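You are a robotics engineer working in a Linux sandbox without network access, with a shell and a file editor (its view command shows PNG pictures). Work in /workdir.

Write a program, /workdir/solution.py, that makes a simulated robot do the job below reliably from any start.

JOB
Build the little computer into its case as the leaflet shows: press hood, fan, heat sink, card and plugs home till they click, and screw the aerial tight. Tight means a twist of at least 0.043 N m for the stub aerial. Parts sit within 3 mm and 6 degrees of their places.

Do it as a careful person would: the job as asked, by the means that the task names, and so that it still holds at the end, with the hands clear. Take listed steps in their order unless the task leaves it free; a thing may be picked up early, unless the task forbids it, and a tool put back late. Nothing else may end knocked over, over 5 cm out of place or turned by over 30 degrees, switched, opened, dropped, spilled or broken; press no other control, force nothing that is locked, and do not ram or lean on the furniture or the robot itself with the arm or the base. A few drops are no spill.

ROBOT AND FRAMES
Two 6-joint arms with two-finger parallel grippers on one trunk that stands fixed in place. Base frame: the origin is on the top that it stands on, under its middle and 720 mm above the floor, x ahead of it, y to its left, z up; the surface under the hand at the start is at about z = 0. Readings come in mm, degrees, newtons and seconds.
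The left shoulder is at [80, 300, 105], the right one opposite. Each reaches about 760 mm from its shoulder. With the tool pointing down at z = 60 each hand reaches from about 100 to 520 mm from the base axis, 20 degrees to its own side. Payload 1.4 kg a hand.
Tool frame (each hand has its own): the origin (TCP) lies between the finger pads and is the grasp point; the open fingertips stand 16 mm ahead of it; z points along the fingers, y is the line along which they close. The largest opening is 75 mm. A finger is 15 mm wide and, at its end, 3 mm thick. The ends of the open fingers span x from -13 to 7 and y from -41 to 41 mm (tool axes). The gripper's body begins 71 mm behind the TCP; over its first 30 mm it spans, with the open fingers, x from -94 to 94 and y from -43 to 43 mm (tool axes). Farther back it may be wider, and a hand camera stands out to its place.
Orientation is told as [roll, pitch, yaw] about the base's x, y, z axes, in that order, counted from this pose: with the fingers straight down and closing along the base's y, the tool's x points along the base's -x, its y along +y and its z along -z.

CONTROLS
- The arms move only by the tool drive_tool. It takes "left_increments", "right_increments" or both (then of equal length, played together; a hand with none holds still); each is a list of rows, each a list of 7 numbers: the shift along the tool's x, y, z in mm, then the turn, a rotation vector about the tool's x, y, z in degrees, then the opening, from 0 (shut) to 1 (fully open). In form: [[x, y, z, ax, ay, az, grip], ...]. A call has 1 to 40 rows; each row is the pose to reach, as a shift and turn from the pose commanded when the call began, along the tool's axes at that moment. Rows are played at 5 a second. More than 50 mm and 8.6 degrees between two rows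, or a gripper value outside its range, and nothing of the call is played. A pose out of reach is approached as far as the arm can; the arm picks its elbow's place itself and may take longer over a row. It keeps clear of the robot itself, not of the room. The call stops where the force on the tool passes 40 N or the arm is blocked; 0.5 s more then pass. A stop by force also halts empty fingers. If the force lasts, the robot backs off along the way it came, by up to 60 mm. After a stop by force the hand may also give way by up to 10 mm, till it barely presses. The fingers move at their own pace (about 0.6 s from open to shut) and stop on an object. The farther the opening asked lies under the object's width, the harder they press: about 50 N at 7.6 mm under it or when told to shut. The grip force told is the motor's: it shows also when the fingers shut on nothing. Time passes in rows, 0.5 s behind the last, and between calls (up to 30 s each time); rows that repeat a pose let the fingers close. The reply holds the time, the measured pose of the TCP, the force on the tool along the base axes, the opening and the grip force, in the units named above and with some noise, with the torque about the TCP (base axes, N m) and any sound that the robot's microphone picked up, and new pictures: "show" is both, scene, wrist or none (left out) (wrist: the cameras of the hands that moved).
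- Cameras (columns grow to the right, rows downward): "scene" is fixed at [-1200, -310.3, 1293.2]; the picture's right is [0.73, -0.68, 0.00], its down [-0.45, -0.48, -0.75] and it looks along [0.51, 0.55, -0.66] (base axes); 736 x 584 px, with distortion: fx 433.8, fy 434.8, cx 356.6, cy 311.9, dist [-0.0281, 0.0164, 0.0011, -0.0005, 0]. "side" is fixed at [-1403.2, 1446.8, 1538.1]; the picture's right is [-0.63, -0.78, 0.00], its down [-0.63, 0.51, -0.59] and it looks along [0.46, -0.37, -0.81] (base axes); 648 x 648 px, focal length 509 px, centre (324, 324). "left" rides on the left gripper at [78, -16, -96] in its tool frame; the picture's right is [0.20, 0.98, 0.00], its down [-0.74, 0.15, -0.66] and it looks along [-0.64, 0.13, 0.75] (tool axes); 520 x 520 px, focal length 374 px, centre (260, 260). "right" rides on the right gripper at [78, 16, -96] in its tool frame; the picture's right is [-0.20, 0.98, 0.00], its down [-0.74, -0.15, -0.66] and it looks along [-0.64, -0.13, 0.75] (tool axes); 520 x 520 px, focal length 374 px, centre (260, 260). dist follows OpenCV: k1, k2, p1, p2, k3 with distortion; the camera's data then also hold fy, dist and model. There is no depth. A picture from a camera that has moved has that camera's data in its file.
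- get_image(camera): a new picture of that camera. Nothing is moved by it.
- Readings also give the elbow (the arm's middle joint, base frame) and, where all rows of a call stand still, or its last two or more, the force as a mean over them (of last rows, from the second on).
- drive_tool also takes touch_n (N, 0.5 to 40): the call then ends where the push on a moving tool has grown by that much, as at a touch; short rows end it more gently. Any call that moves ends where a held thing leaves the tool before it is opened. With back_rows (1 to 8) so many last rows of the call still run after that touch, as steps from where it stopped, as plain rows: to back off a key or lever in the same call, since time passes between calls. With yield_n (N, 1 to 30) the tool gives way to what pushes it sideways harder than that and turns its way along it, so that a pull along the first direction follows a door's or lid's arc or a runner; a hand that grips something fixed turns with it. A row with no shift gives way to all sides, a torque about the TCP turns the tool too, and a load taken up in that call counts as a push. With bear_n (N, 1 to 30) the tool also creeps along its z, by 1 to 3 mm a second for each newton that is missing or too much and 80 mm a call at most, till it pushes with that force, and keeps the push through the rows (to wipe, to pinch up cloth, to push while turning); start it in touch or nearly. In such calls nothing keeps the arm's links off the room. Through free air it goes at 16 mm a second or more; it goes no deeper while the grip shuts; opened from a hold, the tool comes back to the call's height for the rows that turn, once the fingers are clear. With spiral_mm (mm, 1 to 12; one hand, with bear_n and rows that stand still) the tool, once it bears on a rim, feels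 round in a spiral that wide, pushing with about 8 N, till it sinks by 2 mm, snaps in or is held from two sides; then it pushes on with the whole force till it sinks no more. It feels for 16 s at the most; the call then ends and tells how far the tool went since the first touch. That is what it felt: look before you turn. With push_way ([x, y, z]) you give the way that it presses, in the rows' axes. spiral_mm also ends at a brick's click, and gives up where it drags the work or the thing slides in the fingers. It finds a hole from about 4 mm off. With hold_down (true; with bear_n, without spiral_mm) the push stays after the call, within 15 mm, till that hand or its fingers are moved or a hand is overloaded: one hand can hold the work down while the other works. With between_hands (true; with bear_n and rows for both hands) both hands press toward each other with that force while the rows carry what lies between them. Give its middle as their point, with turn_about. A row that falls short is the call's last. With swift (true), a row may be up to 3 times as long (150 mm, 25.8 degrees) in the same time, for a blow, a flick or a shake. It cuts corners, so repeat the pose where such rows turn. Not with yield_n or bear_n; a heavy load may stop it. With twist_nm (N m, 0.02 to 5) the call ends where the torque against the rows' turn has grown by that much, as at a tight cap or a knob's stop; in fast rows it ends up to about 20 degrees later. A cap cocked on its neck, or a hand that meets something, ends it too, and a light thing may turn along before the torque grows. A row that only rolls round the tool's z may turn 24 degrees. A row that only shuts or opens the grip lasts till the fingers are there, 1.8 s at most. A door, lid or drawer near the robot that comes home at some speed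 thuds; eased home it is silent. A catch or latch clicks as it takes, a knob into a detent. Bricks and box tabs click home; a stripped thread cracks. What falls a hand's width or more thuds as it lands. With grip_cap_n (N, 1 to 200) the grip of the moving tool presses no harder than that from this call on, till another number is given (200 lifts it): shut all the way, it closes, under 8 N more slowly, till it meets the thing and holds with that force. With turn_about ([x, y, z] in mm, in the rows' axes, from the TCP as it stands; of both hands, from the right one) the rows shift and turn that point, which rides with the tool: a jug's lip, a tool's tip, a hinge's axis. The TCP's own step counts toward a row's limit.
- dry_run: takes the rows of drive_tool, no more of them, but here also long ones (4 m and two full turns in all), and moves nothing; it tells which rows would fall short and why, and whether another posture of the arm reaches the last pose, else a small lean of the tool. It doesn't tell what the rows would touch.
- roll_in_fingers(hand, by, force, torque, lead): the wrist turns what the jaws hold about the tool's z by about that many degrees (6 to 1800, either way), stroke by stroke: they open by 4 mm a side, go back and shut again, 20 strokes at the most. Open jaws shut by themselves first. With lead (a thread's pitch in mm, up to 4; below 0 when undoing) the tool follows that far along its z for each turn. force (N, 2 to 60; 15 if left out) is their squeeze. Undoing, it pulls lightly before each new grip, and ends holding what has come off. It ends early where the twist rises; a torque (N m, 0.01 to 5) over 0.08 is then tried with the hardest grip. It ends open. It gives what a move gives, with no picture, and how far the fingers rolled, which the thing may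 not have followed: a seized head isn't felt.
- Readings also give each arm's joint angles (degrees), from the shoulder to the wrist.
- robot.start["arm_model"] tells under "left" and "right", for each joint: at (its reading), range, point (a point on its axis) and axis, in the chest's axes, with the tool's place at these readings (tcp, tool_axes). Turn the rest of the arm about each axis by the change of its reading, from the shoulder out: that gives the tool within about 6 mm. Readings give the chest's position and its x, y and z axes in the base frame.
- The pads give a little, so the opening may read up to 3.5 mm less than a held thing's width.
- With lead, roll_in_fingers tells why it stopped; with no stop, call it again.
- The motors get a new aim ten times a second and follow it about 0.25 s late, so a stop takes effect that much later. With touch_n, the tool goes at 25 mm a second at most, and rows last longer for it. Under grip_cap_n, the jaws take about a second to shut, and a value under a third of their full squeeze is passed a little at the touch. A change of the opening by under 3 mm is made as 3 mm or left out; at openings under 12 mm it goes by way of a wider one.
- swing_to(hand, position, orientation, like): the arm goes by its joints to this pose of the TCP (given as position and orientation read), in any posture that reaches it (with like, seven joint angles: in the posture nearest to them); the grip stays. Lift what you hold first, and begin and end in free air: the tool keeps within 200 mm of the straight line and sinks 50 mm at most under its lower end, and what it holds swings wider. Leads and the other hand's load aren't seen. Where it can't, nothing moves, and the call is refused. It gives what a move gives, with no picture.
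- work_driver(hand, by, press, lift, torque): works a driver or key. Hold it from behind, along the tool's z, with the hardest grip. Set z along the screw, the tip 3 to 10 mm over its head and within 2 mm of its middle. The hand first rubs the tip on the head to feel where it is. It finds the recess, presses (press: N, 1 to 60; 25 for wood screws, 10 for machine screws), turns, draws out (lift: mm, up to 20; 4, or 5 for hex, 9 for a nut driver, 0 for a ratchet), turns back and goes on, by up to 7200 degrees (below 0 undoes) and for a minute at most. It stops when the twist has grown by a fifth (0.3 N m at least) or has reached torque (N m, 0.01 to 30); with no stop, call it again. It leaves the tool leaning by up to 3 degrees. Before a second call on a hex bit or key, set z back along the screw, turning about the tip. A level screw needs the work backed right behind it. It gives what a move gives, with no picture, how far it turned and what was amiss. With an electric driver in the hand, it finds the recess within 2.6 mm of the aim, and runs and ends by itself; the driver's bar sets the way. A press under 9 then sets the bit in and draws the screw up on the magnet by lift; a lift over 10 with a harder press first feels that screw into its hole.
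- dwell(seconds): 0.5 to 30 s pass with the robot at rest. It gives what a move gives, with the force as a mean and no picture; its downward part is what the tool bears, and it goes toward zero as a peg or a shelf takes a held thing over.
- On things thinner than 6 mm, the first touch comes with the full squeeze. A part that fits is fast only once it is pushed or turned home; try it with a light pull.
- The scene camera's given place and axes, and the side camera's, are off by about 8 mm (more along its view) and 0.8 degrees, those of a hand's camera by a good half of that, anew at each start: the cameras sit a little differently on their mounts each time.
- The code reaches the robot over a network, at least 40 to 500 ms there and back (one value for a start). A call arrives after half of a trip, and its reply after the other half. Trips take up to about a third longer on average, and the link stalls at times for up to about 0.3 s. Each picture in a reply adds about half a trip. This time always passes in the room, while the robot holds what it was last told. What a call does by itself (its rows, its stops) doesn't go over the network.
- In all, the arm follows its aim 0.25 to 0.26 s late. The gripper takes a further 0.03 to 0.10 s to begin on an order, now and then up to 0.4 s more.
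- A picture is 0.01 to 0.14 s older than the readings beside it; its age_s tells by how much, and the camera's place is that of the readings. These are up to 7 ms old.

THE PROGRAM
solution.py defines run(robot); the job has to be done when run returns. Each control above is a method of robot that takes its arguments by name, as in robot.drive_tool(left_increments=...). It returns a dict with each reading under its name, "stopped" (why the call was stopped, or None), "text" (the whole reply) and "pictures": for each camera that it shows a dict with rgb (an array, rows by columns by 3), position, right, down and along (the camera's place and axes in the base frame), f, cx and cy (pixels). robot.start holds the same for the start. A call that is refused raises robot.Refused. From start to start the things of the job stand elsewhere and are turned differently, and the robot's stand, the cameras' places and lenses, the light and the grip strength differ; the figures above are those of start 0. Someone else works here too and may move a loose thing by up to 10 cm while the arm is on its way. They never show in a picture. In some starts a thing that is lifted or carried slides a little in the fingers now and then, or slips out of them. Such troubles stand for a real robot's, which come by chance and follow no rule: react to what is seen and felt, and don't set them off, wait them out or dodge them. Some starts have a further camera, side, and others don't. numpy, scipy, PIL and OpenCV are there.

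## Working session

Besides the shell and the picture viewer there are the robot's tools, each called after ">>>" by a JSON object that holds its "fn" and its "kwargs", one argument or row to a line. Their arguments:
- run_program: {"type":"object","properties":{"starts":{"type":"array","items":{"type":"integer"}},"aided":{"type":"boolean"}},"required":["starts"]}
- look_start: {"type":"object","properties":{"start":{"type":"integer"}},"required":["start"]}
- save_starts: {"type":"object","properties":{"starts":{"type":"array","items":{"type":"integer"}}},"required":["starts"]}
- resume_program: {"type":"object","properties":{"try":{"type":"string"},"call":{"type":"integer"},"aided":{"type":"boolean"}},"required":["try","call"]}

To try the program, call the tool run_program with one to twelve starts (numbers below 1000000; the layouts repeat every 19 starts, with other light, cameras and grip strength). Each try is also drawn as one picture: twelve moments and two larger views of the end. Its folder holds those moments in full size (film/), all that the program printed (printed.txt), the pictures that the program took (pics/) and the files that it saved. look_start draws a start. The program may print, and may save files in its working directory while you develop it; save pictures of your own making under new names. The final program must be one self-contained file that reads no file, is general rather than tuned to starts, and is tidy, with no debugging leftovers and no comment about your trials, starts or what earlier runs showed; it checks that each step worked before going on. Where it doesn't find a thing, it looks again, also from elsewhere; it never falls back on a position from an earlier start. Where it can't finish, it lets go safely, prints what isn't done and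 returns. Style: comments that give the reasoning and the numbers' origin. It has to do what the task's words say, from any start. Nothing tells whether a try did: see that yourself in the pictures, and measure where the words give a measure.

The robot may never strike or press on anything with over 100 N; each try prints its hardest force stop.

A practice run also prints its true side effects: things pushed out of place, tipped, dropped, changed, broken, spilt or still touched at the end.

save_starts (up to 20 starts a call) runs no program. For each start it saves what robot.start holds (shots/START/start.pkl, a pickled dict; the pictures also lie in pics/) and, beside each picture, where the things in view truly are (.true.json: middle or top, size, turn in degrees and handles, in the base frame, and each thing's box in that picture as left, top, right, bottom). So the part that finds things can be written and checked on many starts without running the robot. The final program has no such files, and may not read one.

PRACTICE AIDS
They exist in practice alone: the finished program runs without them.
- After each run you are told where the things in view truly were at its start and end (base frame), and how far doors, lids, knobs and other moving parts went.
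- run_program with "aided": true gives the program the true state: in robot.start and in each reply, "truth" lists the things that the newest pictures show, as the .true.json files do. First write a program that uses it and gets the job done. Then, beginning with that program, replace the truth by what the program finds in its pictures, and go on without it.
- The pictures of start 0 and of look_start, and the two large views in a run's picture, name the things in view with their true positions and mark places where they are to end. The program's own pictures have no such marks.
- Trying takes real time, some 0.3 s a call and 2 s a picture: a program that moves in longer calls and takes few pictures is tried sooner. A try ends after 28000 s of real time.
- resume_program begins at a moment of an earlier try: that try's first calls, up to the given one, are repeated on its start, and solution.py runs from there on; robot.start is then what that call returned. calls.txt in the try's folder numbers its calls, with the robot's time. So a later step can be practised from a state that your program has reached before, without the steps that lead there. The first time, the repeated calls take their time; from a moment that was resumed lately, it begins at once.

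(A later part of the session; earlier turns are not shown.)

```bash
cd /workdir; cat src/p4_cell.py
```

```text
# ---------------------------------------------------------------------------------------------
# The parts, in the leaflet's order.

@dataclass
class Part:
    name: str
    shape: Shape
    host: str = None      # what it goes onto ...
    seat: tuple = None    # ... and where, in the host's frame
    turns: tuple = (0,)   # the yaws in which it fits there
    clear: float = 0.0    # how far over its seat it is well clear of everything
    lead: float = 0.0     # how far over its seat it stays when it misses its pins, socket or stud
    caught: float = 0.0   # how far it must have sunk to be pressed; sink, card and stick hardly sink unpressed
    play: float = 0.7     # how well it is lined up: about half of what its chamfers catch
    holds: tuple = ()     # x, y, height of the fingertips, yaw of the closing line from y, width
    clicks: bool = True
    rest: float = 0.0     # how far over its seat it is let go
    inward: tuple = (0, 0)  # how far beside its seat it passes the rim of the hood's window


HALVES, QUARTERS, ROUND = (0, 180), (0, 90, 180, 270), tuple(range(0, 360, 30))
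PARTS = {part.name: part for part in (
    Part("base", base_shape()),
    Part("holder", holder_shape()),
    # The board lies too flat to take by its edges: its two USB sockets make a handle.
    Part("board", board_shape(), "base", (0, 0, 15.9), (0,), 22, 6.5, 3.7, 0.8,
         ((22, -9.5, 7, 0, 25.7), (22, -8.5, 6.5, 90, 16)), clicks=False),
    Part("heat sink", sink_shape(), "board", (-18, -8, 1.9), QUARTERS, 19, 4, 4, 0.55, ((0, 0, 5, 0, 22), (0, 0, 5, 90, 22))),
    Part("card", card_shape(), "board", (-14, 19, 1.9), HALVES, 21, 5.5, 5.5, 0.6, ((0, 0, 14, 0, 4.7), (0, 0, 15, 90, 33))),
    Part("hood", hood_shape(), "base", (0, 0, 10), (0,), 24, 8, 5.5, 0.9, ((0, 0, 24, 0, 58.7),)),
    Part("fan", fan_shape(), "hood", (-18, -8, 37.8), QUARTERS, 21, 5.3, 3.7, 0.55, ((0, 0, 4, 0, 34), (0, 0, 4, 90, 34))),
    Part("aerial", aerial_shape(), "board", (26, 18, 8.7), ROUND, 28, 7, 4.2, 0.6,
         tuple((0, 0, 41, yaw, 10.8) for yaw in ROUND[:6]), clicks=False, rest=3, inward=(0, -2.5)),
    Part("receiver", plug_shape(49.3), "board", (22.05, 0, 2.9), HALVES, 28, 11, 8, 0.6, ((0, 0, 35, 90, 18), (0, 0, 35, 0, 8.5)), inward=(1.5, 0)),
    Part("stick", plug_shape(57.3), "board", (22.05, -17, 2.9), HALVES, 28, 11, 10.7, 0.6, ((0, 0, 43, 90, 18), (0, 0, 43, 0, 8.5)), inward=(1.5, 0)),
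)}
IN_HOLDER = {"aerial": (30.2, 20, 11.8), "receiver": (28, -20, 12), "stick": (-28, -20, 12)}
OTHER = {"left": "right", "right": "left"}
TIPS = np.array([-1.5, 0, 16])  # the middle of the fingers' ends, in the tool's frame
PADS = np.array([-1.5, 0, 10])  # the middle of the patch that holds a part
# The robot itself: a mast that leans back from a round foot, and the two arms' stands.
TRUNK = (Shape().turned((0, 0), [(0, 104), (60, 104)]).turned((0, 0), [(60, 80), (100, 80)])
         .hull([level(circle(46), (-2, 0), 100), level(circle(46), (-90, 0), 600)])
         .turned((60, 300), [(0, 70), (100, 70)]).turned((60, -300), [(0, 70), (100, 70)]).done(6))


# ---------------------------------------------------------------------------------------------
# The robot at its table: seeing, and getting about.

class Cell:
    GOOD = 0.45            # the least score of a true fit; false ones of small shapes reach 0.4
    FAIR = 0.33            # enough for a held part and the dark aerial: they often stand against something as dark
    OVERHEAD = 80          # the things about that are not modelled are lower than this
    PARKED = np.array([-15, -10, 104, 80, 90, 0])  # high up and drawn in
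    # Maps of the table have cells of 5 mm, with these middles.
    MAP = np.stack(np.meshgrid(np.arange(-200, 801, 5.0), np.arange(-900, 901, 5.0), indexing="ij"), -1)
    # How a part may move in the fingers, in the tool's axes: as they shut, and as it is pressed.
    CLOSING = (0.4, 1.5, 0.3, 1, 0.7, 1.5)
    PRESSED = (0.25, 0.2, 0.5, 0.4, 1, 0.3)

    def __init__(self, robot):
        self.robot = robot
        self.arms = {side: Arm(robot, side) for side in ("left", "right")}
        self.belief = Belief(self.arms)
        self.held = {side: None for side in self.arms}
        self.seated = []
        self.stirred = set()  # held parts that may have moved in the fingers since they were measured
        self.fallen = set()   # loose parts that may lie any way up
        self.clutter = np.full(self.MAP.shape[:2], -np.inf)  # how high unknown things may stand

    def known(self):
        return [name for name in PARTS if name in self.belief.parent]

    def picture(self, side):
        """The picture that came with the arm's last move, or else a new one."""
        arm = self.arms[side]
        if side not in arm.reply["pictures"]:
            arm.reply["pictures"] = self.robot.get_image(camera=side)["pictures"]
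        self.belief.moved(side)
        return Picture(arm.reply["pictures"][side])

    def hiders(self, side, but):
        """What may hide a shape from this camera, each grown by the doubt about its place."""
        to_eye = inv(self.belief.where(side + " eye"))
        things = [(PARTS[name].shape, to_eye @ self.belief.where(name), 0.3) for name in self.known() if name != but]
        opening = self.arms[side].opening + (3 if self.held[side] == but else 0)  # the pads sink into a held part
        return things + [(hand_shape(round(opening)), to_eye @ self.belief.where(side), 0.8)]

    def see_fingers(self, side, picture):
        """The open fingers show how the camera sits on its hand."""
        at, slopes = self.belief.relative(side + " eye", side)
        fit = picture.search(hand_shape(self.arms[side].opening), at, slopes @ self.belief.cov @ slopes.T, [])
        if fit.score > 0.5:
            self.belief.learn(side + " eye", side, fit, np.diag(np.square((0.3, 0.3, 0.3, 0.5, 0.5, 0.5))))
        return fit.score > 0.5

    def in_fingers(self, name, spread):
        to_part = adjoint(inv(self.belief.local[name]) @ pose(PADS))
        return to_part @ np.diag(np.square(spread)) @ to_part.T

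    def on_table(self, name, spread):
        """The covariance of a loose part whose middle is in doubt by so much, in the table's axes."""
        at = self.belief.local[name]
        to_part = adjoint(inv(at) @ pose(carry(at, PARTS[name].shape.middle)))
        return to_part @ np.diag(np.square(spread)) @ to_part.T

    def play_of(self, name):
        """How the part may have got away from where it is believed to be, as a covariance."""
        parent, at = self.belief.parent[name], self.belief.where(name)
        if parent in self.arms:
            # It slides down, and turns about the closing line as far as its weight has a lever.
            tool = self.belief.where(parent)
            lever = np.cross(carry(at, PARTS[name].shape.middle) - carry(tool, PADS), tool[:3, 1])[2]
            down = np.r_[at[2, :3], 0, 0, 0]
            return self.in_fingers(name, (0.4, 0.3, 0.4, 0.7, 0.7 + 0.25 * abs(lever), 0.7)) + 16 * np.outer(down, down)
        if name in self.fallen:
            return self.on_table(name, (4, 4, 1, 3, 3, 4))
        return np.diag(np.square((6, 6, 0.1, 0.05, 0.05, 4) if parent == "table" else (1, 1, 2, 1.5, 1.5, 2)))

    def floor_of(self, name, at):
        """A fit's least error. Rounded edges and highlights shift an outline by some 0.2 mm, which
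        on a small part looks like a large change of distance or tilt."""
        shape = PARTS[name].shape
        ray = (inv(at)[:3, 3] - shape.middle) * 0.25 / shape.radius
        floor = np.diag(np.square([0.1] * 3 + [np.degrees(0.15 / shape.radius)] * 3))
        floor[:3, :3] += np.outer(ray, ray)
        floor[5, 5] += 1e4 * (PARTS[name].turns == ROUND)  # nothing shows a round part's yaw
        to_origin = adjoint(pose(shape.middle))
        return to_origin @ floor @ to_origin.T * (3 if self.belief.parent[name] in self.arms else 1)

    def escapes(self, name):
        """Larger moves than play_of allows: a held part swings about the closing line, and one in
        the holder may have been tipped till it leans on its socket or peg, at 12 degrees."""
        if self.belief.parent[name] in self.arms:
            local = self.belief.local[name]
            return [inv(local) @ about(PADS, (0, angle, 0)) @ local for angle in range(-56, 57, 7)]
        tips = [tip for tip in itertools.product(range(-12, 13, 6), repeat=2) if norm(tip) < 14]
        return [about(np.array([0, 0, 3]), (*tip, 0)) for tip in tips] if self.belief.parent[name] == "holder" else []

    def see_wide(self, picture, name, at, cov, others, fit):
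        """Searches further afield, and takes a clearly better fit to mean that the part has moved."""
        belief, shape = self.belief, PARTS[name].shape
        mover = "base" if name in self.seated else name  # what is in its place moves only with the case
        held = belief.parent[name] in self.arms
        moves, play = self.escapes(name) if fit.score < (self.FAIR if held else 0.55) else [], self.play_of(mover)
        if moves:
            play = play + (self.in_fingers(name, (2, 0, 0, 0, 3, 0)) if held else np.diag([0, 0, 0, 4, 4, 0]))
        across = adjoint(belief.relative(name, mover)[0])
        found = [(picture.search(shape, at @ move, cov + across @ play @ across.T, others), move) for move in [np.eye(4)] + moves]
        wide, move = max(found, key=lambda pair: pair[0].score)
        # A held part that has not moved is found within 2.3 pixels; a small slide is in reach of the first fit too.
        slid = held and picture.apart(shape, at, fit.at) > 2.5
        if wide.score < max(fit.score + (-0.03 if slid else 0.07), self.GOOD) or wide.pixels < 0.6 * fit.pixels or picture.apart(shape, at, wide.at) < 1.5:
            return fit
        belief.local[name] = belief.local[name] @ move
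        belief.loosen(mover, play)
        self.stirred.add(name)
        print("   WIDE", name)  #D
        return wide

    def see(self, side, picture, name):
        """Measures a part. Tells whether it is there, or None if too little of its place is in view."""
        belief, shape, eye = self.belief, PARTS[name].shape, side + " eye"
        at, slopes = belief.relative(eye, name)
        cov, others = slopes @ belief.cov @ slopes.T, self.hiders(side, name)
        held, shown = self.held[side] == name, picture.shown(shape, at, others)
        share = shown / max(picture.shown(shape, at, others[-1:] if held else []), 1)
        self.last = name, NO_FIT, others, at  #D
        if shown < 80:
            return None
        fit = picture.search(shape, at, cov + np.diag([0.04] * 6), others, keep=2)
        # Partly hidden, a small part can be taken for one that is further off and tilted.
        measurable = share > 0.85 or not held
        doubtful = fit.score < 0.75 or held and picture.apart(shape, at, fit.at) > 2.5
        if doubtful and measurable and (name not in self.seated or name == "hood"):
            fit = self.see_wide(picture, name, at, cov, others, fit)
        self.last = name, fit, others, at  #D
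        if fit.score < (self.FAIR if held or name == "aerial" else self.GOOD):
            return False if share > 0.3 else None
        # A held part shows the same side in every picture: a second look would only repeat the errors.
        if not held or name in self.stirred and measurable:
            belief.learn(eye, name, fit, self.floor_of(name, at))
            self.stirred.discard(name)
        return True

    def look(self, side, *names):
        """Measures the parts in a new picture; returns what see tells of each."""
        picture = self.picture(side)
        return [self.see(side, picture, name) for name in names]

    def obstacles(self, but=()):
        loads = self.held.values()
        return [(PARTS[name].shape, self.belief.where(name)) for name in self.known()
                if name not in but and name not in loads] + [(TRUNK, np.eye(4))]

    def cells(self, points):
        index = np.round((points[..., :2] - self.MAP[0, 0]) / 5).astype(int)
        return tuple(np.moveaxis(np.clip(index, 0, np.subtract(self.MAP.shape[:2], 1)), -1, 0))

    def intrusion(self, points):
        """How deep the points may reach into unknown things."""
        return (self.clutter[self.cells(points)] - points[:, 2]).max()

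    def is_free(self, side, way, floor, wary):
        """Whether the hand and its load keep over the floor, and 12 mm clear of all, at these joint angles."""
        moving = [(hand_shape(round(self.arms[side].opening)), np.eye(4))]
        if self.held[side]:
            moving.append((PARTS[self.held[side]].shape, self.belief.local[self.held[side]]))
        things = self.obstacles() + [(hand_shape(75), self.belief.where(OTHER[side]))]
        for joints in way:
            tool = self.belief.tool_at(side, joints)
            for shape, local in moving:
                at = tool @ local
                points = carry(at, shape.sparse)
                if points[:, 2].min() < floor or wary and self.intrusion(points) > -10:
                    return False
                if any(gap(shape, at, other, other_at, 12) < (12 if wary else 3) for other, other_at in things):
                    return False
        return True

    def climb(self, side, joints, height, slant=False):
        """Joint angles up from these, until the tool is at this height. Far out, the wrist's
        range ends, and the tool leans."""
        way, tool = [joints], self.belief.tool_at(side, joints)
        rise = height - tool[2, 3]
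        for up in np.linspace(0, rise, int(np.ceil(rise / 25)) + 1)[1:] if rise > 1 else ():
            joints = self.belief.joints_for(side, raised(tool, up, slant), joints, margin=4)
            if joints is None:
                break
            way.append(joints)
        return way

    def leg(self, side, joints, height):
        """The climb at either end of a route. A hand leans to get into a tight or far place,
        and best leaves it along its fingers, where nothing is in the way of that."""
        if self.belief.tool_at(side, joints)[2, 2] > -0.99:
            way = self.climb(side, joints, height, slant=True)
            if self.is_free(side, way[1:], 0, True):
                return way
        return self.climb(side, joints, height)

    def route(self, side, end):
        """A way to these joint angles: up, across at the least height that is free, and down.
        It is given as the stops between which all joints move evenly."""
        arm, refusals = self.arms[side], 0
        far = norm(arm.tool[:2, 3] - arm.forward(end)[:2, 3]) > 40
        floor = self.OVERHEAD if far else 10
        for wary, height in itertools.product((True, False), range(100 if far else 40, 280, 20)):
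            up, down = self.leg(side, arm.joints, height), self.leg(side, end, height)[::-1]
            if not self.is_free(side, [up[-1], down[0]], floor, wary):
                continue
            middle = (up[-1] + down[0]) / 2
            # Straight, drawn in, further out, or by the arm's own side.
            for bend in ([], [middle + (0, -15, 8, 0, 0, 0)], [middle + (0, 12, -16, 0, 0, 0)], [np.r_[self.PARKED[:5], middle[5]]]):
                across = [up[-1]] + bend + [down[0]]
                if min(map(arm.slack, bend), default=1) > 0 and self.is_free(side, arm.through(across, 25), floor, wary):
                    # The arm runs 0.25 s behind and would cut the corners: it waits a row at each.
                    stops = up[1:] + up[1:][-1:] + across[1:] + down[:-1][:1] + down[1:]
                    if arm.passes([arm.forward(joints) for joints in arm.through([arm.aimed()] + stops)]):
                        return stops
                    refusals += 1
            if refusals > 7:
                break
        raise Trouble(f"no free way for the {side} arm")

    def play(self, side, stops, last=(), **options):
        """Moves through the stops, then plays the rows last."""
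        arm = self.arms[side]
        if not arm.follow(arm.through([arm.aimed()] + stops) + list(last), **options):
            raise Trouble(f"the {side} arm was stopped: {arm.reply['stopped'] or 'out of reach'}")

    def reach(self, side, goal, lean=2.0, margin=1):
        """Joint angles for a pose. To keep them so far from their limits, the tool may lean so much about its foot."""
        joints, aim = self.belief.joints_for(side, goal), goal
        if joints is None or self.arms[side].slack(joints) < margin - 0.5:
            joints = self.arms[side].guess(goal) if joints is None else joints
            for _ in range(2):
                joints = self.belief.joints_for(side, aim, joints, margin)
                if joints is None:
                    break
                aim = pose(carry(goal, self.foot(side)) - carry(self.belief.tool_at(side, joints), self.foot(side))) @ aim
        if joints is None or norm(diff(goal, self.belief.tool_at(side, joints))[3:]) > lean:
            raise Trouble(f"the {side} arm cannot reach {goal[:3, 3].round()}")
        return joints

    def above(self, side, goal, rise, slant):
        """Joint angles from which the hand sees the goal, and can come down to it."""
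        return self.climb(side, self.reach(side, goal), max(goal[2, 3] + rise + 15, 100), slant)[-1]

    def travel(self, side, joints, **options):
        self.play(side, self.route(side, joints), [joints] * 2, **options)

    def park(self, side):
        if np.abs(self.arms[side].joints - self.PARKED).max() > 5:
            self.travel(side, self.PARKED)

    def foot(self, side):
        """The point of the tool that comes down first: under the held part, or the fingertips."""
        return self.belief.local[self.held[side]][:3, 3] if self.held[side] else TIPS

    def land(self, side, joints, slant=False, **options):
        """A short, exact move; or a plain one, where the robot itself leaves no room for the run-up."""
        arm = self.arms[side]
        rows = arm.landing(joints, self.foot(side))
        if not arm.passes([arm.forward(q) for q in rows]):
            return self.glide(side, self.belief.tool_at(side, joints), **options)
        rise = self.belief.where(side)[2, 3] - self.belief.tool_at(side, rows[0])[2, 3]
        stops = self.climb(side, joints, self.belief.tool_at(side, joints)[2, 3] + rise, slant)[:0:-1] if rise > 15 else []
        self.play(side, stops + rows[:1], rows[1:], exact=True, **options)

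    def rows_through(self, side, poses):
        arm = self.arms[side]
        way = [arm.joints]
        for goal in poses:
            joints = self.belief.joints_for(side, goal, way[-1], margin=2)
            way.append(way[-1] if joints is None else joints)
        return list(arm.leading(np.array(way)))

    def line_to(self, side, goal, stride):
        start = self.belief.where(side)
        shift = diff(start, goal)
        count = int(np.ceil(max(norm(shift[:3]) / stride, norm(shift[3:]) / 4, 1)))
        return self.rows_through(side, [start @ step(shift * (i + 1) / count) for i in range(count)])

    def glide(self, side, goal, stride=8, **options):
        """A straight move at close quarters."""
        rows = self.line_to(side, goal, stride)
        self.play(side, rows[:1], rows[1:] + rows[-1:] * 2, **options)

    def bear(self, side, rows, **options):
        """Plays rows in touch with something, where the joints' lag tells nothing of the aim."""
        arm = self.arms[side]
        return arm.drive([arm.forward(joints) for joints in arm.through([arm.aimed()] + rows)], **options)
```

```bash
cd /workdir; cat src/p5_find.py src/p0_head.py
```

```text
# ---------------------------------------------------------------------------------------------
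# Finding things. Colours are given as Picture.tint gives them: a mean, and how widely it varies.

TABLE = (0, 0, 0), (0.06, 0.08, 0.7)
GREY = (-0.12, 0.29, -0.3), (0.07, 0.1, 0.45)
DARK = (-0.12, 0.27, -0.6), (0.12, 0.15, 0.6)
YELLOW = (-0.05, -0.4, 0.3), (0.1, 0.25, 0.5)
PURPLE = (0.06, 0.48, -0.3), (0.12, 0.13, 0.5)
TEAL = (-0.78, 0.27, 0), (0.25, 0.11, 0.7)
COPPER = (0.38, -0.1, -0.1), (0.18, 0.15, 0.6)
ORANGE = (0.55, -0.37, -0.1), (0.17, 0.23, 0.6)
GREEN = (-0.62, -0.08, -0.3), (0.28, 0.22, 0.7)
RED = (0.97, 0.08, -0.3), (0.23, 0.23, 0.7)
WOOD = (0.15, -0.06, 0), (0.07, 0.09, 0.5)
WHITE = (-0.1, 0.22, 0.85), (0.08, 0.12, 0.4)
COLOURS = {"board": [PURPLE], "heat sink": [COPPER], "card": [GREEN, DARK], "hood": [TEAL],
           "fan": [ORANGE, DARK], "aerial": [DARK], "receiver": [WHITE], "stick": [RED]}


def dots(xs, ys):
    return np.array(list(itertools.product(xs, ys)), float)


def rim(width, depth):
    return np.delete(dots((-width / 2, 0, width / 2), (-depth / 2, 0, depth / 2)), 4, 0)


# How each thing looks from above: a colour, a height, and where at that height it shows.
PATTERNS = {
    "base": ((GREY, 10, rim(134, 84)), (YELLOW, 10, dots((-26.3, 26.3), [-38.5])), (TABLE, 0, rim(175, 125))),
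    "holder": ((RED, 66, dots((-33, -23), [-20])), (WOOD, 12, rim(92, 62)), (TABLE, 0, rim(135, 105))),
    "board": ((PURPLE, 2, rim(74, 46)), (TABLE, 0, rim(108, 76))),
    "heat sink": ((COPPER, 16, dots((-6, 0, 6), (-6, 0, 6))), (TABLE, 6, circle(56, 8))),
    "card": ((GREEN, 23, dots((-12, -4, 4, 12), [0])), (DARK, 10, dots((-8, 8), [0])),
             (TABLE, 12, dots((-28, 28), [0])), (TABLE, 12, dots((-10, 10), (-20, 20)))),
    "hood": ((TEAL, 38, np.r_[dots((-50, 3, 50), (-22, 0, 22)), dots((-35, -18), [18])]), (TABLE, 25, rim(150, 100))),
    "fan": ((ORANGE, 13, circle(9, 4)), (DARK, 15, rim(27, 27)), (TABLE, 6, circle(70, 8))),
}


class Finder(Cell):
    GRID = 2.5    # of the search for a pattern
    FOUND = 0.3   # the least merit of a sighting; other things and the leaflet's drawings stay under it
    # Postures that look down from about 380 mm. The hand hides a third of each picture, so they
    # overlap well; a second round looks from elsewhere. A wall may stand beside the table, so they
    # keep within 150 mm of the shoulder's side, and the outer ones serve only work that lies out there.
    ROUNDS = ([(45, -20, 105, 75, 50, 90), (22, -20, 105, 75, 50, 100), (0, -20, 105, 82, 50, 90), (-15, -20, 105, 82, 70, 90),
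               (-15, -30, 112, 82, 70, 110), (60, -20, 105, 82, 130, -110), (30, -30, 112, 82, 110, -110)],
              [(30, -20, 105, 75, 50, 110), (0, -20, 105, 75, 50, 110), (-15, -20, 105, 75, 70, 110),
               (75, -20, 105, 82, 130, -90), (45, -20, 105, 82, 130, -90), (15, -20, 105, 82, 115, -90)])
    OUTER = [(turn, -20, 105, 75, 55, 90) for turn in (-45, -75, -105)]

    def __init__(self, robot):
        super().__init__(robot)
        self.merits = dict.fromkeys(PARTS, 0.0)  # of each thing's best sighting; 0 while it is to be found

    def hosts(self, name):
        """What the part stands on, from the table up."""
        parent = self.belief.parent.get(name, "holder" if name in IN_HOLDER else "table")
        return self.hosts(parent) + [parent] if parent in PARTS else []

    def root(self, name):
        return (self.hosts(name) + [name])[0]

    def lose(self, name, why=None):
        self.merits[self.root(name)] = 0.0
        return Missing(why or f"the {self.root(name)} is not where it was")

    def match_pattern(self, side, picture, name):
        """How well a thing's pattern fits somewhere on the table (0 to 1), and where."""
        eye = self.belief.where(side + " eye")
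        centre = eye[:2, 3] - eye[:2, 2] * eye[2, 3] / eye[2, 2]
        steps, pad = self.GRID * np.arange(-170, 171), 46
        places = centre + np.stack(np.meshgrid(steps, steps, indexing="ij"), -1)
        size, layers, best = len(steps) - 2 * pad, [], (0.0, None)
        for colour, height, points in PATTERNS[name]:
            seen = carry(inv(eye), np.dstack([places, np.full(places.shape[:2], height)]))
            layers.append((picture.sample(picture.likeness(colour), picture.project(seen)) * picture.inside(seen), points))
        for yaw in range(0, 360 // len(PARTS[name].turns), 10):
            total = 1
            for layer, points in layers:
                shifts = np.round(points @ flat(yaw=yaw)[:2, :2].T / self.GRID).astype(int) + pad
                total = total * sum(layer[i:i + size, j:j + size] for i, j in shifts) / len(points)
            i, j = np.unravel_index(total.argmax(), total.shape)
            if total[i, j] > best[0]:
                best = total[i, j], flat(*places[i + pad, j + pad], 0, yaw)
        return best[0] ** (1 / len(layers)), best[1]

    def sight(self, side, picture, name):
        """Looks for a thing anywhere in the picture, by colour first and then by its edges."""
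        belief, shape, eye = self.belief, PARTS[name].shape, side + " eye"
        likeness, guess = self.match_pattern(side, picture, name)
        if likeness < 0.45:
            return
        # The guess lies on the right ray whatever the camera's error: only distance and tilt are in doubt.
        table, slopes = belief.relative(eye, "table")
        slopes, at = adjoint(inv(guess)) @ slopes, table @ guess
        doubt, ray = np.diag(slopes @ belief.cov @ slopes.T), np.r_[unit(inv(at)[:3, 3]), 0, 0, 0]
        cov = np.diag([16, 16, 0.1, doubt[3], doubt[4], (300 / shape.radius) ** 2]) + 1.5 * doubt[2] * np.outer(ray, ray)
        others = self.hiders(side, name)[-1:] + [(PARTS[rider].shape, at @ belief.relative(name, rider)[0], 3)
                                                for rider in self.known() if name in self.hosts(rider)]
        turns = HALVES if name in ("hood", "board") else (0,)  # their patterns hardly tell their ends apart
        fit = max((picture.search(shape, at @ flat(yaw=turn), cov, others) for turn in turns), key=lambda fit: fit.score)
        merit, same = likeness * fit.score, False
        print(f"   sight {name} {likeness:.2f} {fit.score:.2f}", (belief.where(eye) @ fit.at)[:3, 3].round())  #D
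        if merit < self.FOUND:
            return
        if self.merits[name]:
            seen = min((fit.at @ flat(yaw=turn) for turn in PARTS[name].turns), key=lambda m: abs(diff(table @ belief.where(name), m)[5]))
            apart = diff(table @ belief.where(name), seen)
            same = norm(apart[:2]) < 12 + 3.5 * np.sqrt(doubt[0] + doubt[1]) and abs(apart[5]) < 20
        if same:
            fit = picture.fit(shape, seen, seen, cov, others, (1, 0.8))
        elif merit > self.merits[name]:
            self.stand_on_table(name, inv(table) @ fit.at, 60)
        else:
            return
        belief.learn(eye, name, fit, 2 * self.floor_of(name, fit.at))
        self.merits[name] = max(self.merits[name], merit)

    def stand_on_table(self, name, at, doubt):
        yaw = np.degrees(np.arctan2(at[1, 0], at[0, 0]))
        self.belief.put(name, "table", flat(*at[:2, 3], 0, yaw), (doubt, doubt, 0.3, 0.15, 0.15, doubt / 2))
        self.fallen.discard(name)
        for plug, place in IN_HOLDER.items():
            if name == "holder" and plug not in self.belief.parent:
                self.belief.put(plug, "holder", flat(*place), (0.5, 0.5, 0.3, 0.7, 0.7, 1.5))

    def wanted(self):
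        """The things that stand upright on the table by themselves, or may do so."""
        loose = [name for name in PATTERNS if self.belief.parent.get(name, "table") == "table"]
        return [name for name in loose if name not in self.fallen or not self.merits[name]]

    def span(self, beyond):
        """The y so far beyond the outermost things. Only near them is there sure to be table; a wall has its colour too."""
        ys = [self.belief.where(name)[1, 3] for name in self.known()]
        return min(ys) - beyond, max(ys) + beyond

    def sweep(self, side, postures):
        """Looks for the things from each posture; returns what map_clutter needs of each view."""
        views = []
        self.park(OTHER[side])
        for joints in np.array(postures, float):
            self.travel(side, joints, grip=0, show="wrist")
            picture = self.picture(side)
            self.robot.note("survey", side=side)  #D
            views.append((side, self.arms[side].joints, Lens(self.arms[side].reply["pictures"][side]), picture.bare()))
            for name in self.wanted():
                self.sight(side, picture, name)
        return views

    def survey(self):
        """Sweeps both hand cameras over the table, to find the things and the room between them."""
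        views = []
        self.merits = {name: min(merit, self.FOUND) for name, merit in self.merits.items()}
        for postures in self.ROUNDS:
            views += self.sweep("left", postures) + self.sweep("right", postures)
            aside = self.belief.where("base")[1, 3] if self.merits["base"] else 0
            if abs(aside) > 200:
                views += self.sweep("left" if aside > 0 else "right", self.OUTER)
            if all(self.merits[name] for name in self.wanted()):
                break
        self.map_clutter(views)

    def map_clutter(self, views):
        """Wherever no view shows bare table and no known thing stands, something else does. It is
        taken to rise from its rim as steeply as the leaflets on their stands."""
        floor = np.dstack([self.MAP, np.zeros(self.MAP.shape[:2])])
        votes = np.zeros(self.MAP.shape[:2])
        for side, joints, lens, mask in views:
            mount, on_hand = self.belief.local[side + " eye"], carry(inv(self.belief.tool_at(side, joints)), floor)
            seen = carry(inv(mount), on_hand)
            in_view = lens.inside(seen)
            in_view[in_view] = ~hand_shape(0).hides(mount[:3, 3], on_hand[in_view], 4)
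            # Each thing hides some table behind it, so a view of bare table counts for more.
            votes += in_view * (3.0 * lens.sample(mask, lens.project(seen), cv2.INTER_NEAREST) - 1)
        bare = np.uint8(votes > 0)
        for name in self.known():
            outline = cv2.convexHull(np.int32(np.transpose(self.cells(carry(self.belief.where(name), PARTS[name].shape.sparse))[::-1])))
            cv2.fillConvexPoly(bare, outline, 1)
            cv2.polylines(bare, [outline], True, 1, 5)
        covered = cv2.morphologyEx(1 - bare, cv2.MORPH_OPEN, np.ones((2, 2)))
        # The leaflets stand well ahead and face the robot: all along their sides they rise with x from their foot.
        rows = np.arange(len(covered))[:, None]
        foot = np.maximum.accumulate(np.where(cv2.morphologyEx(covered, cv2.MORPH_OPEN, np.ones((25, 25))), 0, rows))
        depth = 5 * np.maximum(cv2.distanceTransform(covered, cv2.DIST_L2, 3), (rows - foot) * (self.MAP[foot, 0, 0] > 250))
        self.clutter = np.where(covered, np.minimum(20 + 1.3 * depth, 200), -np.inf)
"""Build the little computer into its case, in the leaflet's order.

The arms' readings are off by millimetres and degrees, far more than the parts' chamfers allow.
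So everything is done by sight: edge models of the parts are fitted to the hand cameras' pictures,
and one Kalman filter turns these fits into the places of the parts and the errors of the arms.
A part is lined up over its place in one picture with that place, pressed home, and looked at again.
Lengths are in mm and angles in degrees throughout.
"""
import functools
import itertools
from dataclasses import dataclass

import cv2
import numpy as np
from scipy.optimize import nnls

cv2.setNumThreads(1)


class Trouble(Exception):
    """A step that did not work; the message says what was seen or felt."""


class Slid(Trouble):
    """A part has turned in the fingers, so the plan for it no longer holds."""


class Missing(Trouble):
    """A thing is not where it was, and has to be looked for."""


class Lost(Trouble):
    """A thing has been looked for everywhere, in vain."""


# ---------------------------------------------------------------------------------------------
# Rigid motions, as 4 x 4 matrices. A small one is also a 6-vector: shift, then rotation vector.

def pose(shift=(0, 0, 0), turn=(0, 0, 0)):
    m = np.eye(4)
    m[:3, :3] = cv2.Rodrigues(np.radians(np.array(turn, float)))[0]
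    m[:3, 3] = shift
    return m


def frame(axes, origin):
    """A pose from axes (as columns) that were told with rounding."""
    u, _, v = np.linalg.svd(axes)
    m = pose(origin)
    m[:3, :3] = u @ v
    return m


def flat(x=0.0, y=0.0, z=0.0, yaw=0.0):
    return pose((x, y, z), (0, 0, yaw))


def about(point, turn):
    return pose(point, turn) @ pose(-point)


def inv(m):
    out = np.eye(4)
    out[:3, :3] = m[:3, :3].T
    out[:3, 3] = -m[:3, :3].T @ m[:3, 3]
    return out


def step(d):
    return pose(d[:3], d[3:])


def diff(a, b):
    """The 6-vector d, in the axes of a, with a @ step(d) = b."""
    m = inv(a) @ b
    return np.concatenate([m[:3, 3], np.degrees(cv2.Rodrigues(m[:3, :3])[0].ravel())])


def adjoint(m):
    """Carries a small motion from the frame m into the frame that m is given in."""
    out = np.zeros((6, 6))
    out[:3, :3] = out[3:, 3:] = m[:3, :3]
    out[:3, 3:] = np.radians(np.cross(m[:3, 3], m[:3, :3].T).T)
    return out


def carry(m, points):
    return points @ m[:3, :3].T + m[:3, 3]


def norm(v):
    return np.linalg.norm(v, axis=-1)


def unit(v):
    return v / np.maximum(norm(v), 1e-12)[..., None]


def wrap(angle):
    return (angle + 180) % 360 - 180


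def tilt_of(m):
    return np.degrees(np.arccos(np.clip(m[2, 2], -1, 1)))


def raised(tool, rise, slant=False):
    """The tool so much higher: straight over where it is, or with slant back along its fingers."""
    return pose(rise * tool[:3, 2] / min(tool[2, 2], -0.5) if slant else (0, 0, rise)) @ tool


DOWN = pose(turn=(0, 180, 0))  # the tool at roll, pitch and yaw 0
WIDEST = 75.0  # the opening at grip 1
```

```bash
cd /workdir; cat src/p1_shapes.py src/p2_vision.py
```

```text
# ---------------------------------------------------------------------------------------------
# Shapes: edges to look for, and convex solids that hide edges and stand in the hand's way.

CORNERS = ((1, 1), (-1, 1), (-1, -1), (1, -1))


def oblong(width, depth, radius=0.0):
    """A rectangle's outline, anticlockwise, with rounded corners if there is a radius."""
    if not radius:
        return np.multiply(CORNERS, (width / 2, depth / 2))
    arcs = np.pi / 2 * (np.arange(4)[:, None] + np.linspace(0, 1, 4))
    centres = oblong(width - 2 * radius, depth - 2 * radius)[:, None]
    return (centres + radius * np.stack([np.cos(arcs), np.sin(arcs)], -1)).reshape(-1, 2)


def circle(diameter, sides=16, turn=0.0):
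    angles = np.radians(turn + 360 * np.arange(sides) / sides)
    return diameter / 2 * np.c_[np.cos(angles), np.sin(angles)]


def level(outline, at, z):
    return np.c_[outline + at, np.full(len(outline), z)]


class Shape:
    def __init__(self):
        self.edges, self.solids = [], []

    def edge(self, start, end, face, other_face, weight=1.0):
        columns = np.broadcast_arrays(*map(np.atleast_2d, (start, end, face, other_face)))
        self.edges.append(np.c_[np.hstack(columns), np.full(len(columns[0]), weight)])

    def hull(self, rings, foot=True, head=True, solid=True, edges=True, hollow=False, weight=1.0):
        """A convex body through a stack of rings, or with hollow a hole of that form."""
        after = [np.roll(ring, -1, 0) for ring in rings]
        sides = [unit(np.cross(after[i + 1] - rings[i], rings[i + 1] - after[i])) for i in range(len(rings) - 1)]
        bottom, top = (unit(np.cross(rings[i], after[i]).sum(0)) for i in (0, -1))
        faces = [-bottom] + [-side if hollow else side for side in sides] + [top]
        if edges:
            for i in range(not foot, len(rings) - (not head)):
                self.edge(rings[i], after[i], faces[i], faces[i + 1], weight)
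        if edges and not hollow:
            for low, high, side in zip(rings, rings[1:], sides):
                self.edge(low, high, side, np.roll(side, 1, 0), weight)
        if solid and not hollow:
            points, normals = np.concatenate(rings), np.concatenate(sides + [[-bottom, top]])
            middle = (points.max(0) + points.min(0)) / 2
            self.solids.append((normals, (points @ normals.T).max(0), middle, norm(points - middle).max()))
        return self

    def loft(self, at, levels, **how):
        return self.hull([level(outline, at, z) for z, outline in levels], **how)

    def prism(self, at, outline, low, high, **how):
        return self.loft(at, [(low, outline), (high, outline)], **how)

    def turned(self, at, profile, **how):
        return self.loft(at, [(z, circle(diameter)) for z, diameter in profile], **how)

    def mark(self, at, outline, z, weight=1.0, up=1):
        """An outline that shows on a face that looks up or down: print, or the mouth of a hole."""
        ring = level(outline, at, z)
        self.edge(ring, np.roll(ring, -1, 0), (0, 0, up), (0, 0, 0), weight)
        return self

    def done(self, spacing=1.0):
        """Cuts the edges into samples."""
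        edges = np.concatenate(self.edges)
        lengths = norm(edges[:, 3:6] - edges[:, :3])
        counts = np.maximum(np.round(lengths / spacing), 1).astype(int)
        part = np.concatenate([(np.arange(n) + 0.5) / n for n in counts])
        start, end, self.face, self.other_face, weight = np.split(np.repeat(edges, counts, 0), [3, 6, 9, 12], 1)
        self.points, self.way = start + (end - start) * part[:, None], unit(end - start)
        self.length, self.weight = np.repeat(lengths / counts, counts), weight[:, 0]
        # A crease of 45 degrees or more shows by itself, a softer one only on the outline.
        self.sharp = (self.face * self.other_face).sum(1) < 0.72
        self.low, self.high = self.points.min(0), self.points.max(0)
        self.middle, self.radius = (self.low + self.high) / 2, norm(self.high - self.low) / 2
        # One sample for each 4 mm cube is enough to tell how near two shapes come.
        self.sparse = self.points[np.unique(np.round(self.points / 4), axis=0, return_index=True)[1]]
        return self

    def heights(self, at):
        """The lowest and the highest z of the shape at this pose."""
        z = self.points @ at[2, :3] + at[2, 3]
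        return z.min(), z.max()

    def resting(self, at):
        """The same attitude, with the shape's middle over the origin and its lowest point on the table."""
        return pose(-np.r_[carry(at, self.middle)[:2], self.heights(at)[0]]) @ at

    def hides(self, eye, points, grow=-0.08):
        """Which of the points lie behind or inside a solid, seen from the eye."""
        hidden = np.zeros(len(points), bool)
        rays = points - eye
        ranges = norm(rays)
        for normals, offsets, middle, radius in self.solids:
            along = rays @ (middle - eye) / ranges
            near = ((middle - eye) ** 2).sum() - along ** 2 < (radius + 1 + grow) ** 2
            k = np.flatnonzero(near & ~hidden & (along - radius < ranges))
            if len(k):
                rate = rays[k] @ normals.T + 1e-12
                cut = (offsets + grow - normals @ eye) / rate
                hidden[k] = np.where(rate < 0, cut, 0).max(1) < np.minimum(np.where(rate > 0, cut, 1).min(1), 1)
        return hidden

    def distance(self, points, most):
        """How near the points come to a solid (never too much), counted up to most."""
        for normals, offsets, middle, radius in self.solids:
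            near = points[norm(points - middle) < radius + most]
            if len(near):
                most = min(most, (near @ normals.T - offsets).max(1).min())
        return most


def gap(a, at_a, b, at_b, most):
    """The room between two placed shapes, counted up to most."""
    b_in_a = inv(at_a) @ at_b
    if norm(carry(b_in_a, b.middle) - a.middle) > a.radius + b.radius + most:
        return most
    return b.distance(carry(inv(b_in_a), a.sparse), a.distance(carry(b_in_a, b.sparse), most))


# The sizes below were measured in close pictures from several sides, to about 0.1 mm. Each part's
# origin is under its middle; put together, all have the base's axes, with its FRONT mark at -y.

def base_shape():
    s = Shape().prism((0, 0), oblong(149.1, 99.6, 7.4), 2.7, 10)
    s.prism((3.4, 0), oblong(57, 30), 10, 15.9, foot=False)
    for a, b in CORNERS:
        s.turned((39 * a, 23.5 * b), [(10, 7.8), (15.9, 7.8)])
        s.turned((39 * a, 23.5 * b), [(15.9, 3.9), (21.2, 3.9), (23, 1.7)], foot=False)
    for a in (1, -1):
        s.turned((53 * a, 16 * a), [(10, 6), (15.6, 6), (19, 2.6)])
        s.mark((26.3 * a, 0), np.array([[0, -45.7], [4, -35], [-4, -35]]), 10, weight=2)
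    return s.done()


def board_shape():
    s = Shape().prism((0, 0), oblong(88, 56, 2.1), 0, 1.9)
    for a, b in CORNERS:
        s.mark((39 * a, 23.5 * b), circle(5), 1.9)
    s.loft((-18, -8), [(1.9, oblong(13.8, 13.8)), (4.8, oblong(13.8, 13.8)), (6, oblong(12.2, 12.2))])
    s.loft((-14, 19), [(1.9, oblong(27.9, 3.3)), (7, oblong(27.9, 3.3)), (8, oblong(27, 1.6))])
    for y in (0, -17):
        s.prism((22.05, y), oblong(16, 8.7), 1.9, 15.3)
    s.prism((26, 18), circle(8.8, 6, 30), 1.9, 8.7)
    s.turned((26, 18), [(8.7, 5), (15.2, 5), (16.9, 3.1)], foot=False)
    s.turned((3.1, -20.9), [(1.9, 5.8), (9.6, 5.8)])
    s.prism((-39.9, 0), oblong(7.7, 9.8), 1.9, 5.4)
    s.prism((3.9, -2.1), oblong(8.2, 11.8), 1.9, 3.2, foot=False)
    return s.done()


def sink_shape():
    """A plate with 25 fins; the inner ones stand in each other's shade, and show only their tops."""
    s = Shape().prism((0, 0), oblong(22, 22), 0, 6, head=False).mark((0, 0), oblong(14.4, 14.4), 0, up=-1)
    for at in itertools.product(4.8 * np.arange(-2, 3), repeat=2):
        s.prism(at, oblong(3, 3), 6, 18, foot=False, edges=max(np.abs(at)) > 9, weight=0.5).mark(at, oblong(3, 3), 18, 0.5)
    return s.done()


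def card_shape():
    s = Shape().prism((0, 0), oblong(33, 7.9), 0, 8).prism((0, 0), oblong(33, 2), 8, 24.8)
    for x in (-8.1, 8.1):
        s.prism((x, 0), oblong(9.9, 4.7), 11.9, 20.8)
    return s.mark((0, 0), oblong(28.4, 3.8), 0, up=-1).done(0.7)


def hood_shape():
    s = Shape().prism((0, 0), oblong(117.7, 58.7, 3), 35.2, 37.8, solid=False)
    s.prism((24, 0), oblong(28, 51), 35.2, 37.8, hollow=True)
    for at, size in (((-24, 0), (68, 58.7)), ((48, 0), (20, 58.7)), ((24, 27.4), (30, 3.8)), ((24, -27.4), (30, 3.8))):
        s.prism(at, oblong(*size), 35.2, 37.8, edges=False)  # the roof round the window
    s.mark((-18, -8), circle(25, 32), 37.8)
    for a, b in CORNERS:
        s.turned((-18 + 13 * a, -8 + 13 * b), [(37.8, 2.9), (43, 2.9), (43.8, 1.4)])
    for a in (1, -1):
        s.prism((57.2 * a, 0), oblong(3.6, 58.2), 9.5, 35.2, foot=False)
        s.prism((53.1 * a, 0), oblong(12, 58.5), 0, 9.5)
    return s.done()


def fan_shape():
    s = Shape().prism((0, 0), oblong(34, 34, 2), 0, 14.9, solid=False)
    s.prism((0, 0), oblong(34, 34, 2), 0, 13.4, edges=False)
    for a, b in CORNERS:
        s.mark((13 * a, 13 * b), circle(3.8), 14.9)
    return s.mark((0, 0), circle(21.5, 32), 14.9).mark((0, 0), circle(9.9, 24), 13.5).done()


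def aerial_shape():
    s = Shape().turned((0, 0), [(0, 10.6), (8, 10.6)])
    for profile in ([(8, 10.8), (50.6, 10.8)], [(50.6, 10.8), (57, 7.8)], [(57, 7.8), (90, 6.3), (92, 4.4)]):
        s.turned((0, 0), profile, foot=False)
    return s.done()


def plug_shape(height):
    """A metal end, a body with edges rounded by 2 mm, and a dark band that stands a little proud."""
    arc = [(2 * np.sin(a), oblong(14 + 4 * np.cos(a), 4.35 + 4 * np.cos(a), 2 * np.cos(a) + 0.05)) for a in np.radians([0, 30, 60, 90])]
    s = Shape().prism((0, 0), oblong(12, 4.5), 0, 10.6, weight=0.5)
    s.loft((0, 0), [(12.5 - z, outline) for z, outline in arc[::-1]] + [(height - 2 + z, outline) for z, outline in arc])
    return s.prism((0, 0), oblong(18.4, 8.75, 2), height - 11.2, height - 9.6, solid=False, weight=0.6).done()


def holder_shape():
    s = Shape().prism((0, 0), oblong(110, 80), 0, 11.8)
    for x in (-28, 28):
        s.prism((x, -20), oblong(21.7, 14.3), 11.8, 22)
    return s.done()


@functools.lru_cache(40)
def hand_shape(opening):
    """The fingers at this opening, with their carriages and the gripper's body behind them."""
    def section(z, side):
        back = (16 - z) / 72
        inner, outer = 3.6 * back - 0.35, np.interp(-z, [-16, 11, 56], [2.84, 7.3, 25.3])
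        front, rear = 4.8 + 1.24 * back, -7.8 - 62.6 * back
        ring = np.array([[front, inner, z], [front, outer, z], [rear, inner + 2, z], [rear, inner, z]])
        ring[:, 1] = side * (ring[:, 1] + opening / 2)
        return ring[::side]

    s = Shape()
    for side in (1, -1):
        s.hull([section(-11, side), section(16, side)], foot=False)
        s.hull([section(-56, side), section(-11, side)], edges=False)
        low, high = section(-50, side), section(-11, side)
        faces = unit(np.cross(np.roll(high, -1, 0) - low, high - np.roll(low, -1, 0)))
        s.edge(low, high, faces, np.roll(faces, 1, 0))
    # Weight 0: the carriages, the body and the camera only hide things and take up room.
    s.prism((-39, 0), oblong(110, opening + 76), -75, -50, weight=0)
    s.prism((-39, 0), oblong(110, 100), -190, -75, weight=0)
    s.hull([level(oblong(size, 70), (58 + size / 2, 0), z) for z, size in ((-125, 42), (-98, 42), (-73, 22))], solid=False, weight=0)
    return s.done(1.5)


# ---------------------------------------------------------------------------------------------
# Pictures: fitting a shape's edges to those that a picture shows.

class Lens:
    def __init__(self, picture):
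        self.focal, self.size = picture["f"], np.array(picture["rgb"].shape[1::-1])
        self.centre = np.array([picture["cx"], picture["cy"]]) - 0.5

    def project(self, points):
        return self.focal * points[..., :2] / points[..., 2:] + self.centre

    def inside(self, points, margin=3):
        pixels = self.project(points)
        return (points[..., 2] > 20) & ((pixels > margin) & (pixels < self.size - 1 - margin)).all(-1)

    def apart(self, shape, at, other_at):
        """How far apart two poses of a shape look, in pixels."""
        return norm(self.project(carry(at, shape.sparse)) - self.project(carry(other_at, shape.sparse))).mean()

    @staticmethod
    def sample(image, pixels, how=cv2.INTER_LINEAR):
        pixels = pixels.astype(np.float32)
        return cv2.remap(image, pixels[..., 0], pixels[..., 1], how, borderMode=cv2.BORDER_REPLICATE)


class Picture(Lens):
    FAINT = 0.06  # the contrast, as a part of the brightness for each pixel, of an edge that counts half

    def __init__(self, picture):
        super().__init__(picture)
        self.rgb = picture["rgb"]  #D
        self.image = cv2.GaussianBlur(picture["rgb"].astype(np.float32) / 255, (0, 0), 0.6)
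        self.gx, self.gy = (cv2.Scharr(self.image, cv2.CV_32F, *way) / 32 for way in ((1, 0), (0, 1)))
        self.light = self.image.mean(2) + 0.08
        self.maps, self.colours = None, {}

    def tint(self):
        """The logarithms of red to green, of blue to green and of brightness, less the table's,
        which takes out the camera's colour cast. The table is the commonest colour near its tan."""
        logs = np.log(self.image + 0.03)
        tint = np.dstack([logs[..., 0] - logs[..., 1], logs[..., 2] - logs[..., 1], logs.mean(2)])
        some, table = tint[::4, ::4].reshape(-1, 3), np.array([0.16, -0.26, 0])
        for width in (0.12, 0.08, 0.05, 0.05):
            table = np.average(some, 0, np.exp(-0.5 * (norm((some - table)[:, :2]) / width) ** 2) + 1e-12)
        return tint - table.astype(np.float32)

    def likeness(self, colour):
        """How like the colour each pixel is, or one within two pixels of it (0 to 1)."""
        if colour not in self.colours:
            mean, spread = np.array(colour, np.float32)
            self.colours[colour] = cv2.dilate(np.exp(-0.5 * (((self.tint - mean) / spread) ** 2).sum(2)), np.ones((4, 4)))
        return self.colours[colour]

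    def bare(self):
        """Where the picture shows nothing but table: roughly its colour, in light or shade, and no
        edge. The leaflets' paper is like that too, but only in patches under 60 pixels wide."""
        plain = np.hypot(norm(self.gx), norm(self.gy)) < self.FAINT * self.light
        tan = norm((cv2.blur(self.tint, (3, 3))[..., :2] - (0.04, -0.04)) / (0.16, 0.17)) < 1
        mask = cv2.morphologyEx(np.uint8(plain & tan), cv2.MORPH_OPEN, np.ones((7, 7)))
        patches = cv2.connectedComponents(mask)[1]
        return np.uint8(np.isin(patches, patches[cv2.distanceTransform(np.pad(mask, 1), cv2.DIST_L2, 3)[1:-1, 1:-1] > 30]))

    def visible(self, shape, at, others):
        """The edge samples in view, for a shape at this pose to the camera and the others round it."""
        eye = inv(at)[:3, 3]
        to_eye = unit(eye - shape.points)
        a, b = (to_eye * shape.face).sum(1), (to_eye * shape.other_face).sum(1)
        k = np.flatnonzero(np.where(shape.sharp, np.maximum(a, b) > 0.06, a * b < 0) & (shape.weight > 0))
        k = k[self.inside(carry(at, shape.points[k]))]
        k = k[~shape.hides(eye, shape.points[k])]
        for other, other_at, grow in others:
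            back = inv(other_at)
            k = k[~other.hides(back[:3, 3], carry(back @ at, shape.points[k]), grow)]
        return k

    def lines(self, shape, at, k):
        """For these samples: place to the camera, pixel, normal in the picture, and weight in pixels."""
        points = carry(at, shape.points[k])
        pixels = self.project(points)
        along = 10 * (self.project(points + 0.1 * shape.way[k] @ at[:3, :3].T) - pixels)
        return points, pixels, unit(along)[:, ::-1] * (-1, 1), norm(along) * shape.length[k] * shape.weight[k]

    def shown(self, shape, at, others):
        """The length of the edges in view, in pixels."""
        return self.lines(shape, at, self.visible(shape, at, others))[3].sum()

    def match(self, pixels, normals, spread):
        """How far along each normal the likeliest edge lies, and how sure it is (0 to 1)."""
        reach = np.ceil(2.2 * spread + 1)
        offsets = np.arange(-reach, reach + 0.01, 0.5)
        at = pixels[:, None] + offsets[:, None] * normals[:, None]
        gx, gy = (self.sample(g, at, cv2.INTER_CUBIC) for g in (self.gx, self.gy))
        nx, ny = normals.T[..., None, None]
        across, along = norm(gx * nx + gy * ny), norm(gy * nx - gx * ny)[:, 1:-1]
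        a, b, c = across[:, :-2], across[:, 1:-1], across[:, 2:]
        peaks = offsets[1:-1] + 0.25 * np.clip((a - c) / np.minimum(a - 2 * b + c, -1e-9), -1, 1)
        contrast = np.maximum(b - 1.2 * along, 0) / self.sample(self.light, at)[:, 1:-1]
        sure = ((b >= a) & (b > c)) * contrast ** 2 / (contrast ** 2 + self.FAINT ** 2)
        merit = sure * (1 + 1.5 * np.minimum(contrast, 0.5)) * np.exp(-0.5 * (peaks / spread) ** 2)
        best = np.arange(len(merit)), merit.argmax(1)
        return peaks[best], sure[best]

    def slopes(self, points, normals, at):
        """How each sample moves along its normal, in pixels, for a small motion of the shape."""
        g = np.c_[normals, -(normals * points[:, :2]).sum(1) / points[:, 2]] * (self.focal / points[:, 2:])
        return np.c_[g @ at[:3, :3], np.radians(np.cross(points - at[:3, 3], g) @ at[:3, :3])]

    def fit(self, shape, at, prior, cov, others, spreads=(3, 2, 1.4, 1, 1, 0.8)):
        """Pulls the shape onto the picture's edges, within ever narrower bands (pixels)."""
        stiffness = np.linalg.inv(cov)
        for i, spread in enumerate(spreads):
            if i % 3 == 0:
                k = self.visible(shape, at, others)
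            if len(k) < 20:
                return NO_FIT
            points, pixels, normals, weight = self.lines(shape, at, k)
            miss, sure = self.match(pixels, normals, spread)
            slopes, pull, d = self.slopes(points, normals, at), stiffness @ diff(at, prior), np.zeros(6)
            for _ in range(3):
                # Blur ties neighbouring pixels together: three of them count as one measurement.
                w = sure * weight / 3 / ((spread / 2) ** 2 + (miss - slopes @ d) ** 2)
                info = slopes.T @ (slopes * w[:, None])
                d = np.linalg.solve(info + stiffness, slopes.T @ (w * miss) + pull)
            at = at @ step(d)
        miss = miss - slopes @ d
        score = np.average(sure * np.exp(-0.5 * (miss / 0.7) ** 2), weights=weight)
        return Fit(at, float(score), float(weight.sum()), info, slopes.T @ (w * miss))

    def edge_maps(self):
        """For each of 12 directions, how much nearer an edge of it lies than is usual thereabouts."""
        if self.maps is None:
            xx, xy, yy = ((a * b).sum(2) for a, b in ((self.gx, self.gx), (self.gx, self.gy), (self.gy, self.gy)))
            power = np.hypot(xx - yy, 2 * xy)
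            sure = power / (power + (1.3 * self.FAINT * self.light) ** 2)
            heading = np.arctan2(2 * xy, xx - yy)
            self.maps = []
            for angle in np.arange(12) * np.pi / 6:
                m = sure * np.maximum(3 * np.cos(heading - np.float32(angle)) - 2, 0)
                m = cv2.GaussianBlur(cv2.dilate(m, np.ones((2, 2))), (0, 0), 1.0)
                self.maps.append(m - 0.7 * cv2.blur(m, (15, 15)))
        return self.maps

    def slide(self, shape, at, cov, k, reach, samples=150):
        """The best match of the edge samples k within reach pixels, and the likeliest pose that gives it."""
        k = k[self.inside(carry(at, shape.points[k]))]
        if len(k) < 20:
            return 0.0, at
        points, pixels, normals, weight = self.lines(shape, at, k)
        picks = np.searchsorted(np.cumsum(weight), (np.arange(samples) + 0.5) / samples * weight.sum())
        ways = np.round(np.arctan2(normals[picks, 1], normals[picks, 0]) * 12 / np.pi).astype(int) % 12
        maps, votes = self.edge_maps(), np.zeros((2 * reach + 1, 2 * reach + 1), np.float32)
        for (u, v), way in zip(np.round(pixels[picks] + 0.5).astype(int), ways):
            top, left = max(reach - v, 0), max(reach - u, 0)
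            patch = maps[way][v - reach + top:v + reach + 1, u - reach + left:u + reach + 1]
            votes[top:top + patch.shape[0], left:left + patch.shape[1]] += patch
        shift = np.array(np.unravel_index(votes.argmax(), votes.shape))[::-1] - reach
        middle = carry(inv(at), points[picks].mean(0))
        goal = self.project(carry(at, middle)) + shift
        for _ in range(3):
            point = carry(at, middle)
            slopes = self.slopes(np.array([point, point]), np.eye(2), at)
            at = at @ step(cov @ slopes.T @ np.linalg.solve(slopes @ cov @ slopes.T, goal - self.project(point)))
        return float(votes.max()) / samples, at

    def search(self, shape, at, cov, others, keep=3):
        """Fits a shape that may be further off than fit reaches: up to 2.5 deviations of cov."""
        points = carry(at, shape.sparse)
        points = points[self.inside(points)]
        if len(points) < 5:
            return NO_FIT
        root = np.linalg.cholesky(cov)
        moves = np.stack([self.slopes(points, np.tile(way, (len(points), 1)), at) @ root for way in np.eye(2)], 1)
        reach = int(np.clip(3 * np.linalg.norm(moves.mean(0), 2), 4, 70))
        # Sliding covers any shift in the picture. What is left over (mostly turn and size) is
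        # tried in steps of 2.5 pixels or more, along the two ways in which it is largest.
        _, sizes, ways = np.linalg.svd((moves - moves.mean(0)).reshape(-1, 6) / np.sqrt(len(points)), False)
        counts = np.minimum(np.floor(sizes[:2] + 0.2), (5, 2))
        strides = 2.5 / np.maximum(counts + 0.5, 1)
        k = self.visible(shape, at, others)
        slid = [self.slide(shape, at @ step(root @ ((mix * strides) @ ways[:2])), cov, k, reach)
                for mix in itertools.product(*(np.arange(-n, n + 1) for n in counts))]
        slid.sort(key=lambda found: -found[0])
        widest = max(3.0, 2.5 * sizes[2], *(strides * sizes[:2]))
        spreads = np.geomspace(widest, 0.8, 4 + round(3 * np.log(widest)))
        return max((self.fit(shape, start, at, cov, others, spreads) for _, start in slid[:keep]), key=lambda fit: fit.score)


@dataclass
class Fit:
    at: np.ndarray    # the shape's pose to the camera
    score: float      # the part of its visible edges that the picture bears out
    pixels: float     # the length of these edges
    info: np.ndarray  # what the picture alone tells of the pose (inverse covariance) ...
    pull: np.ndarray  # ... and where it would move it (times info)


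NO_FIT = Fit(np.eye(4), 0.0, 0.0, np.zeros((6, 6)), np.zeros(6))
```

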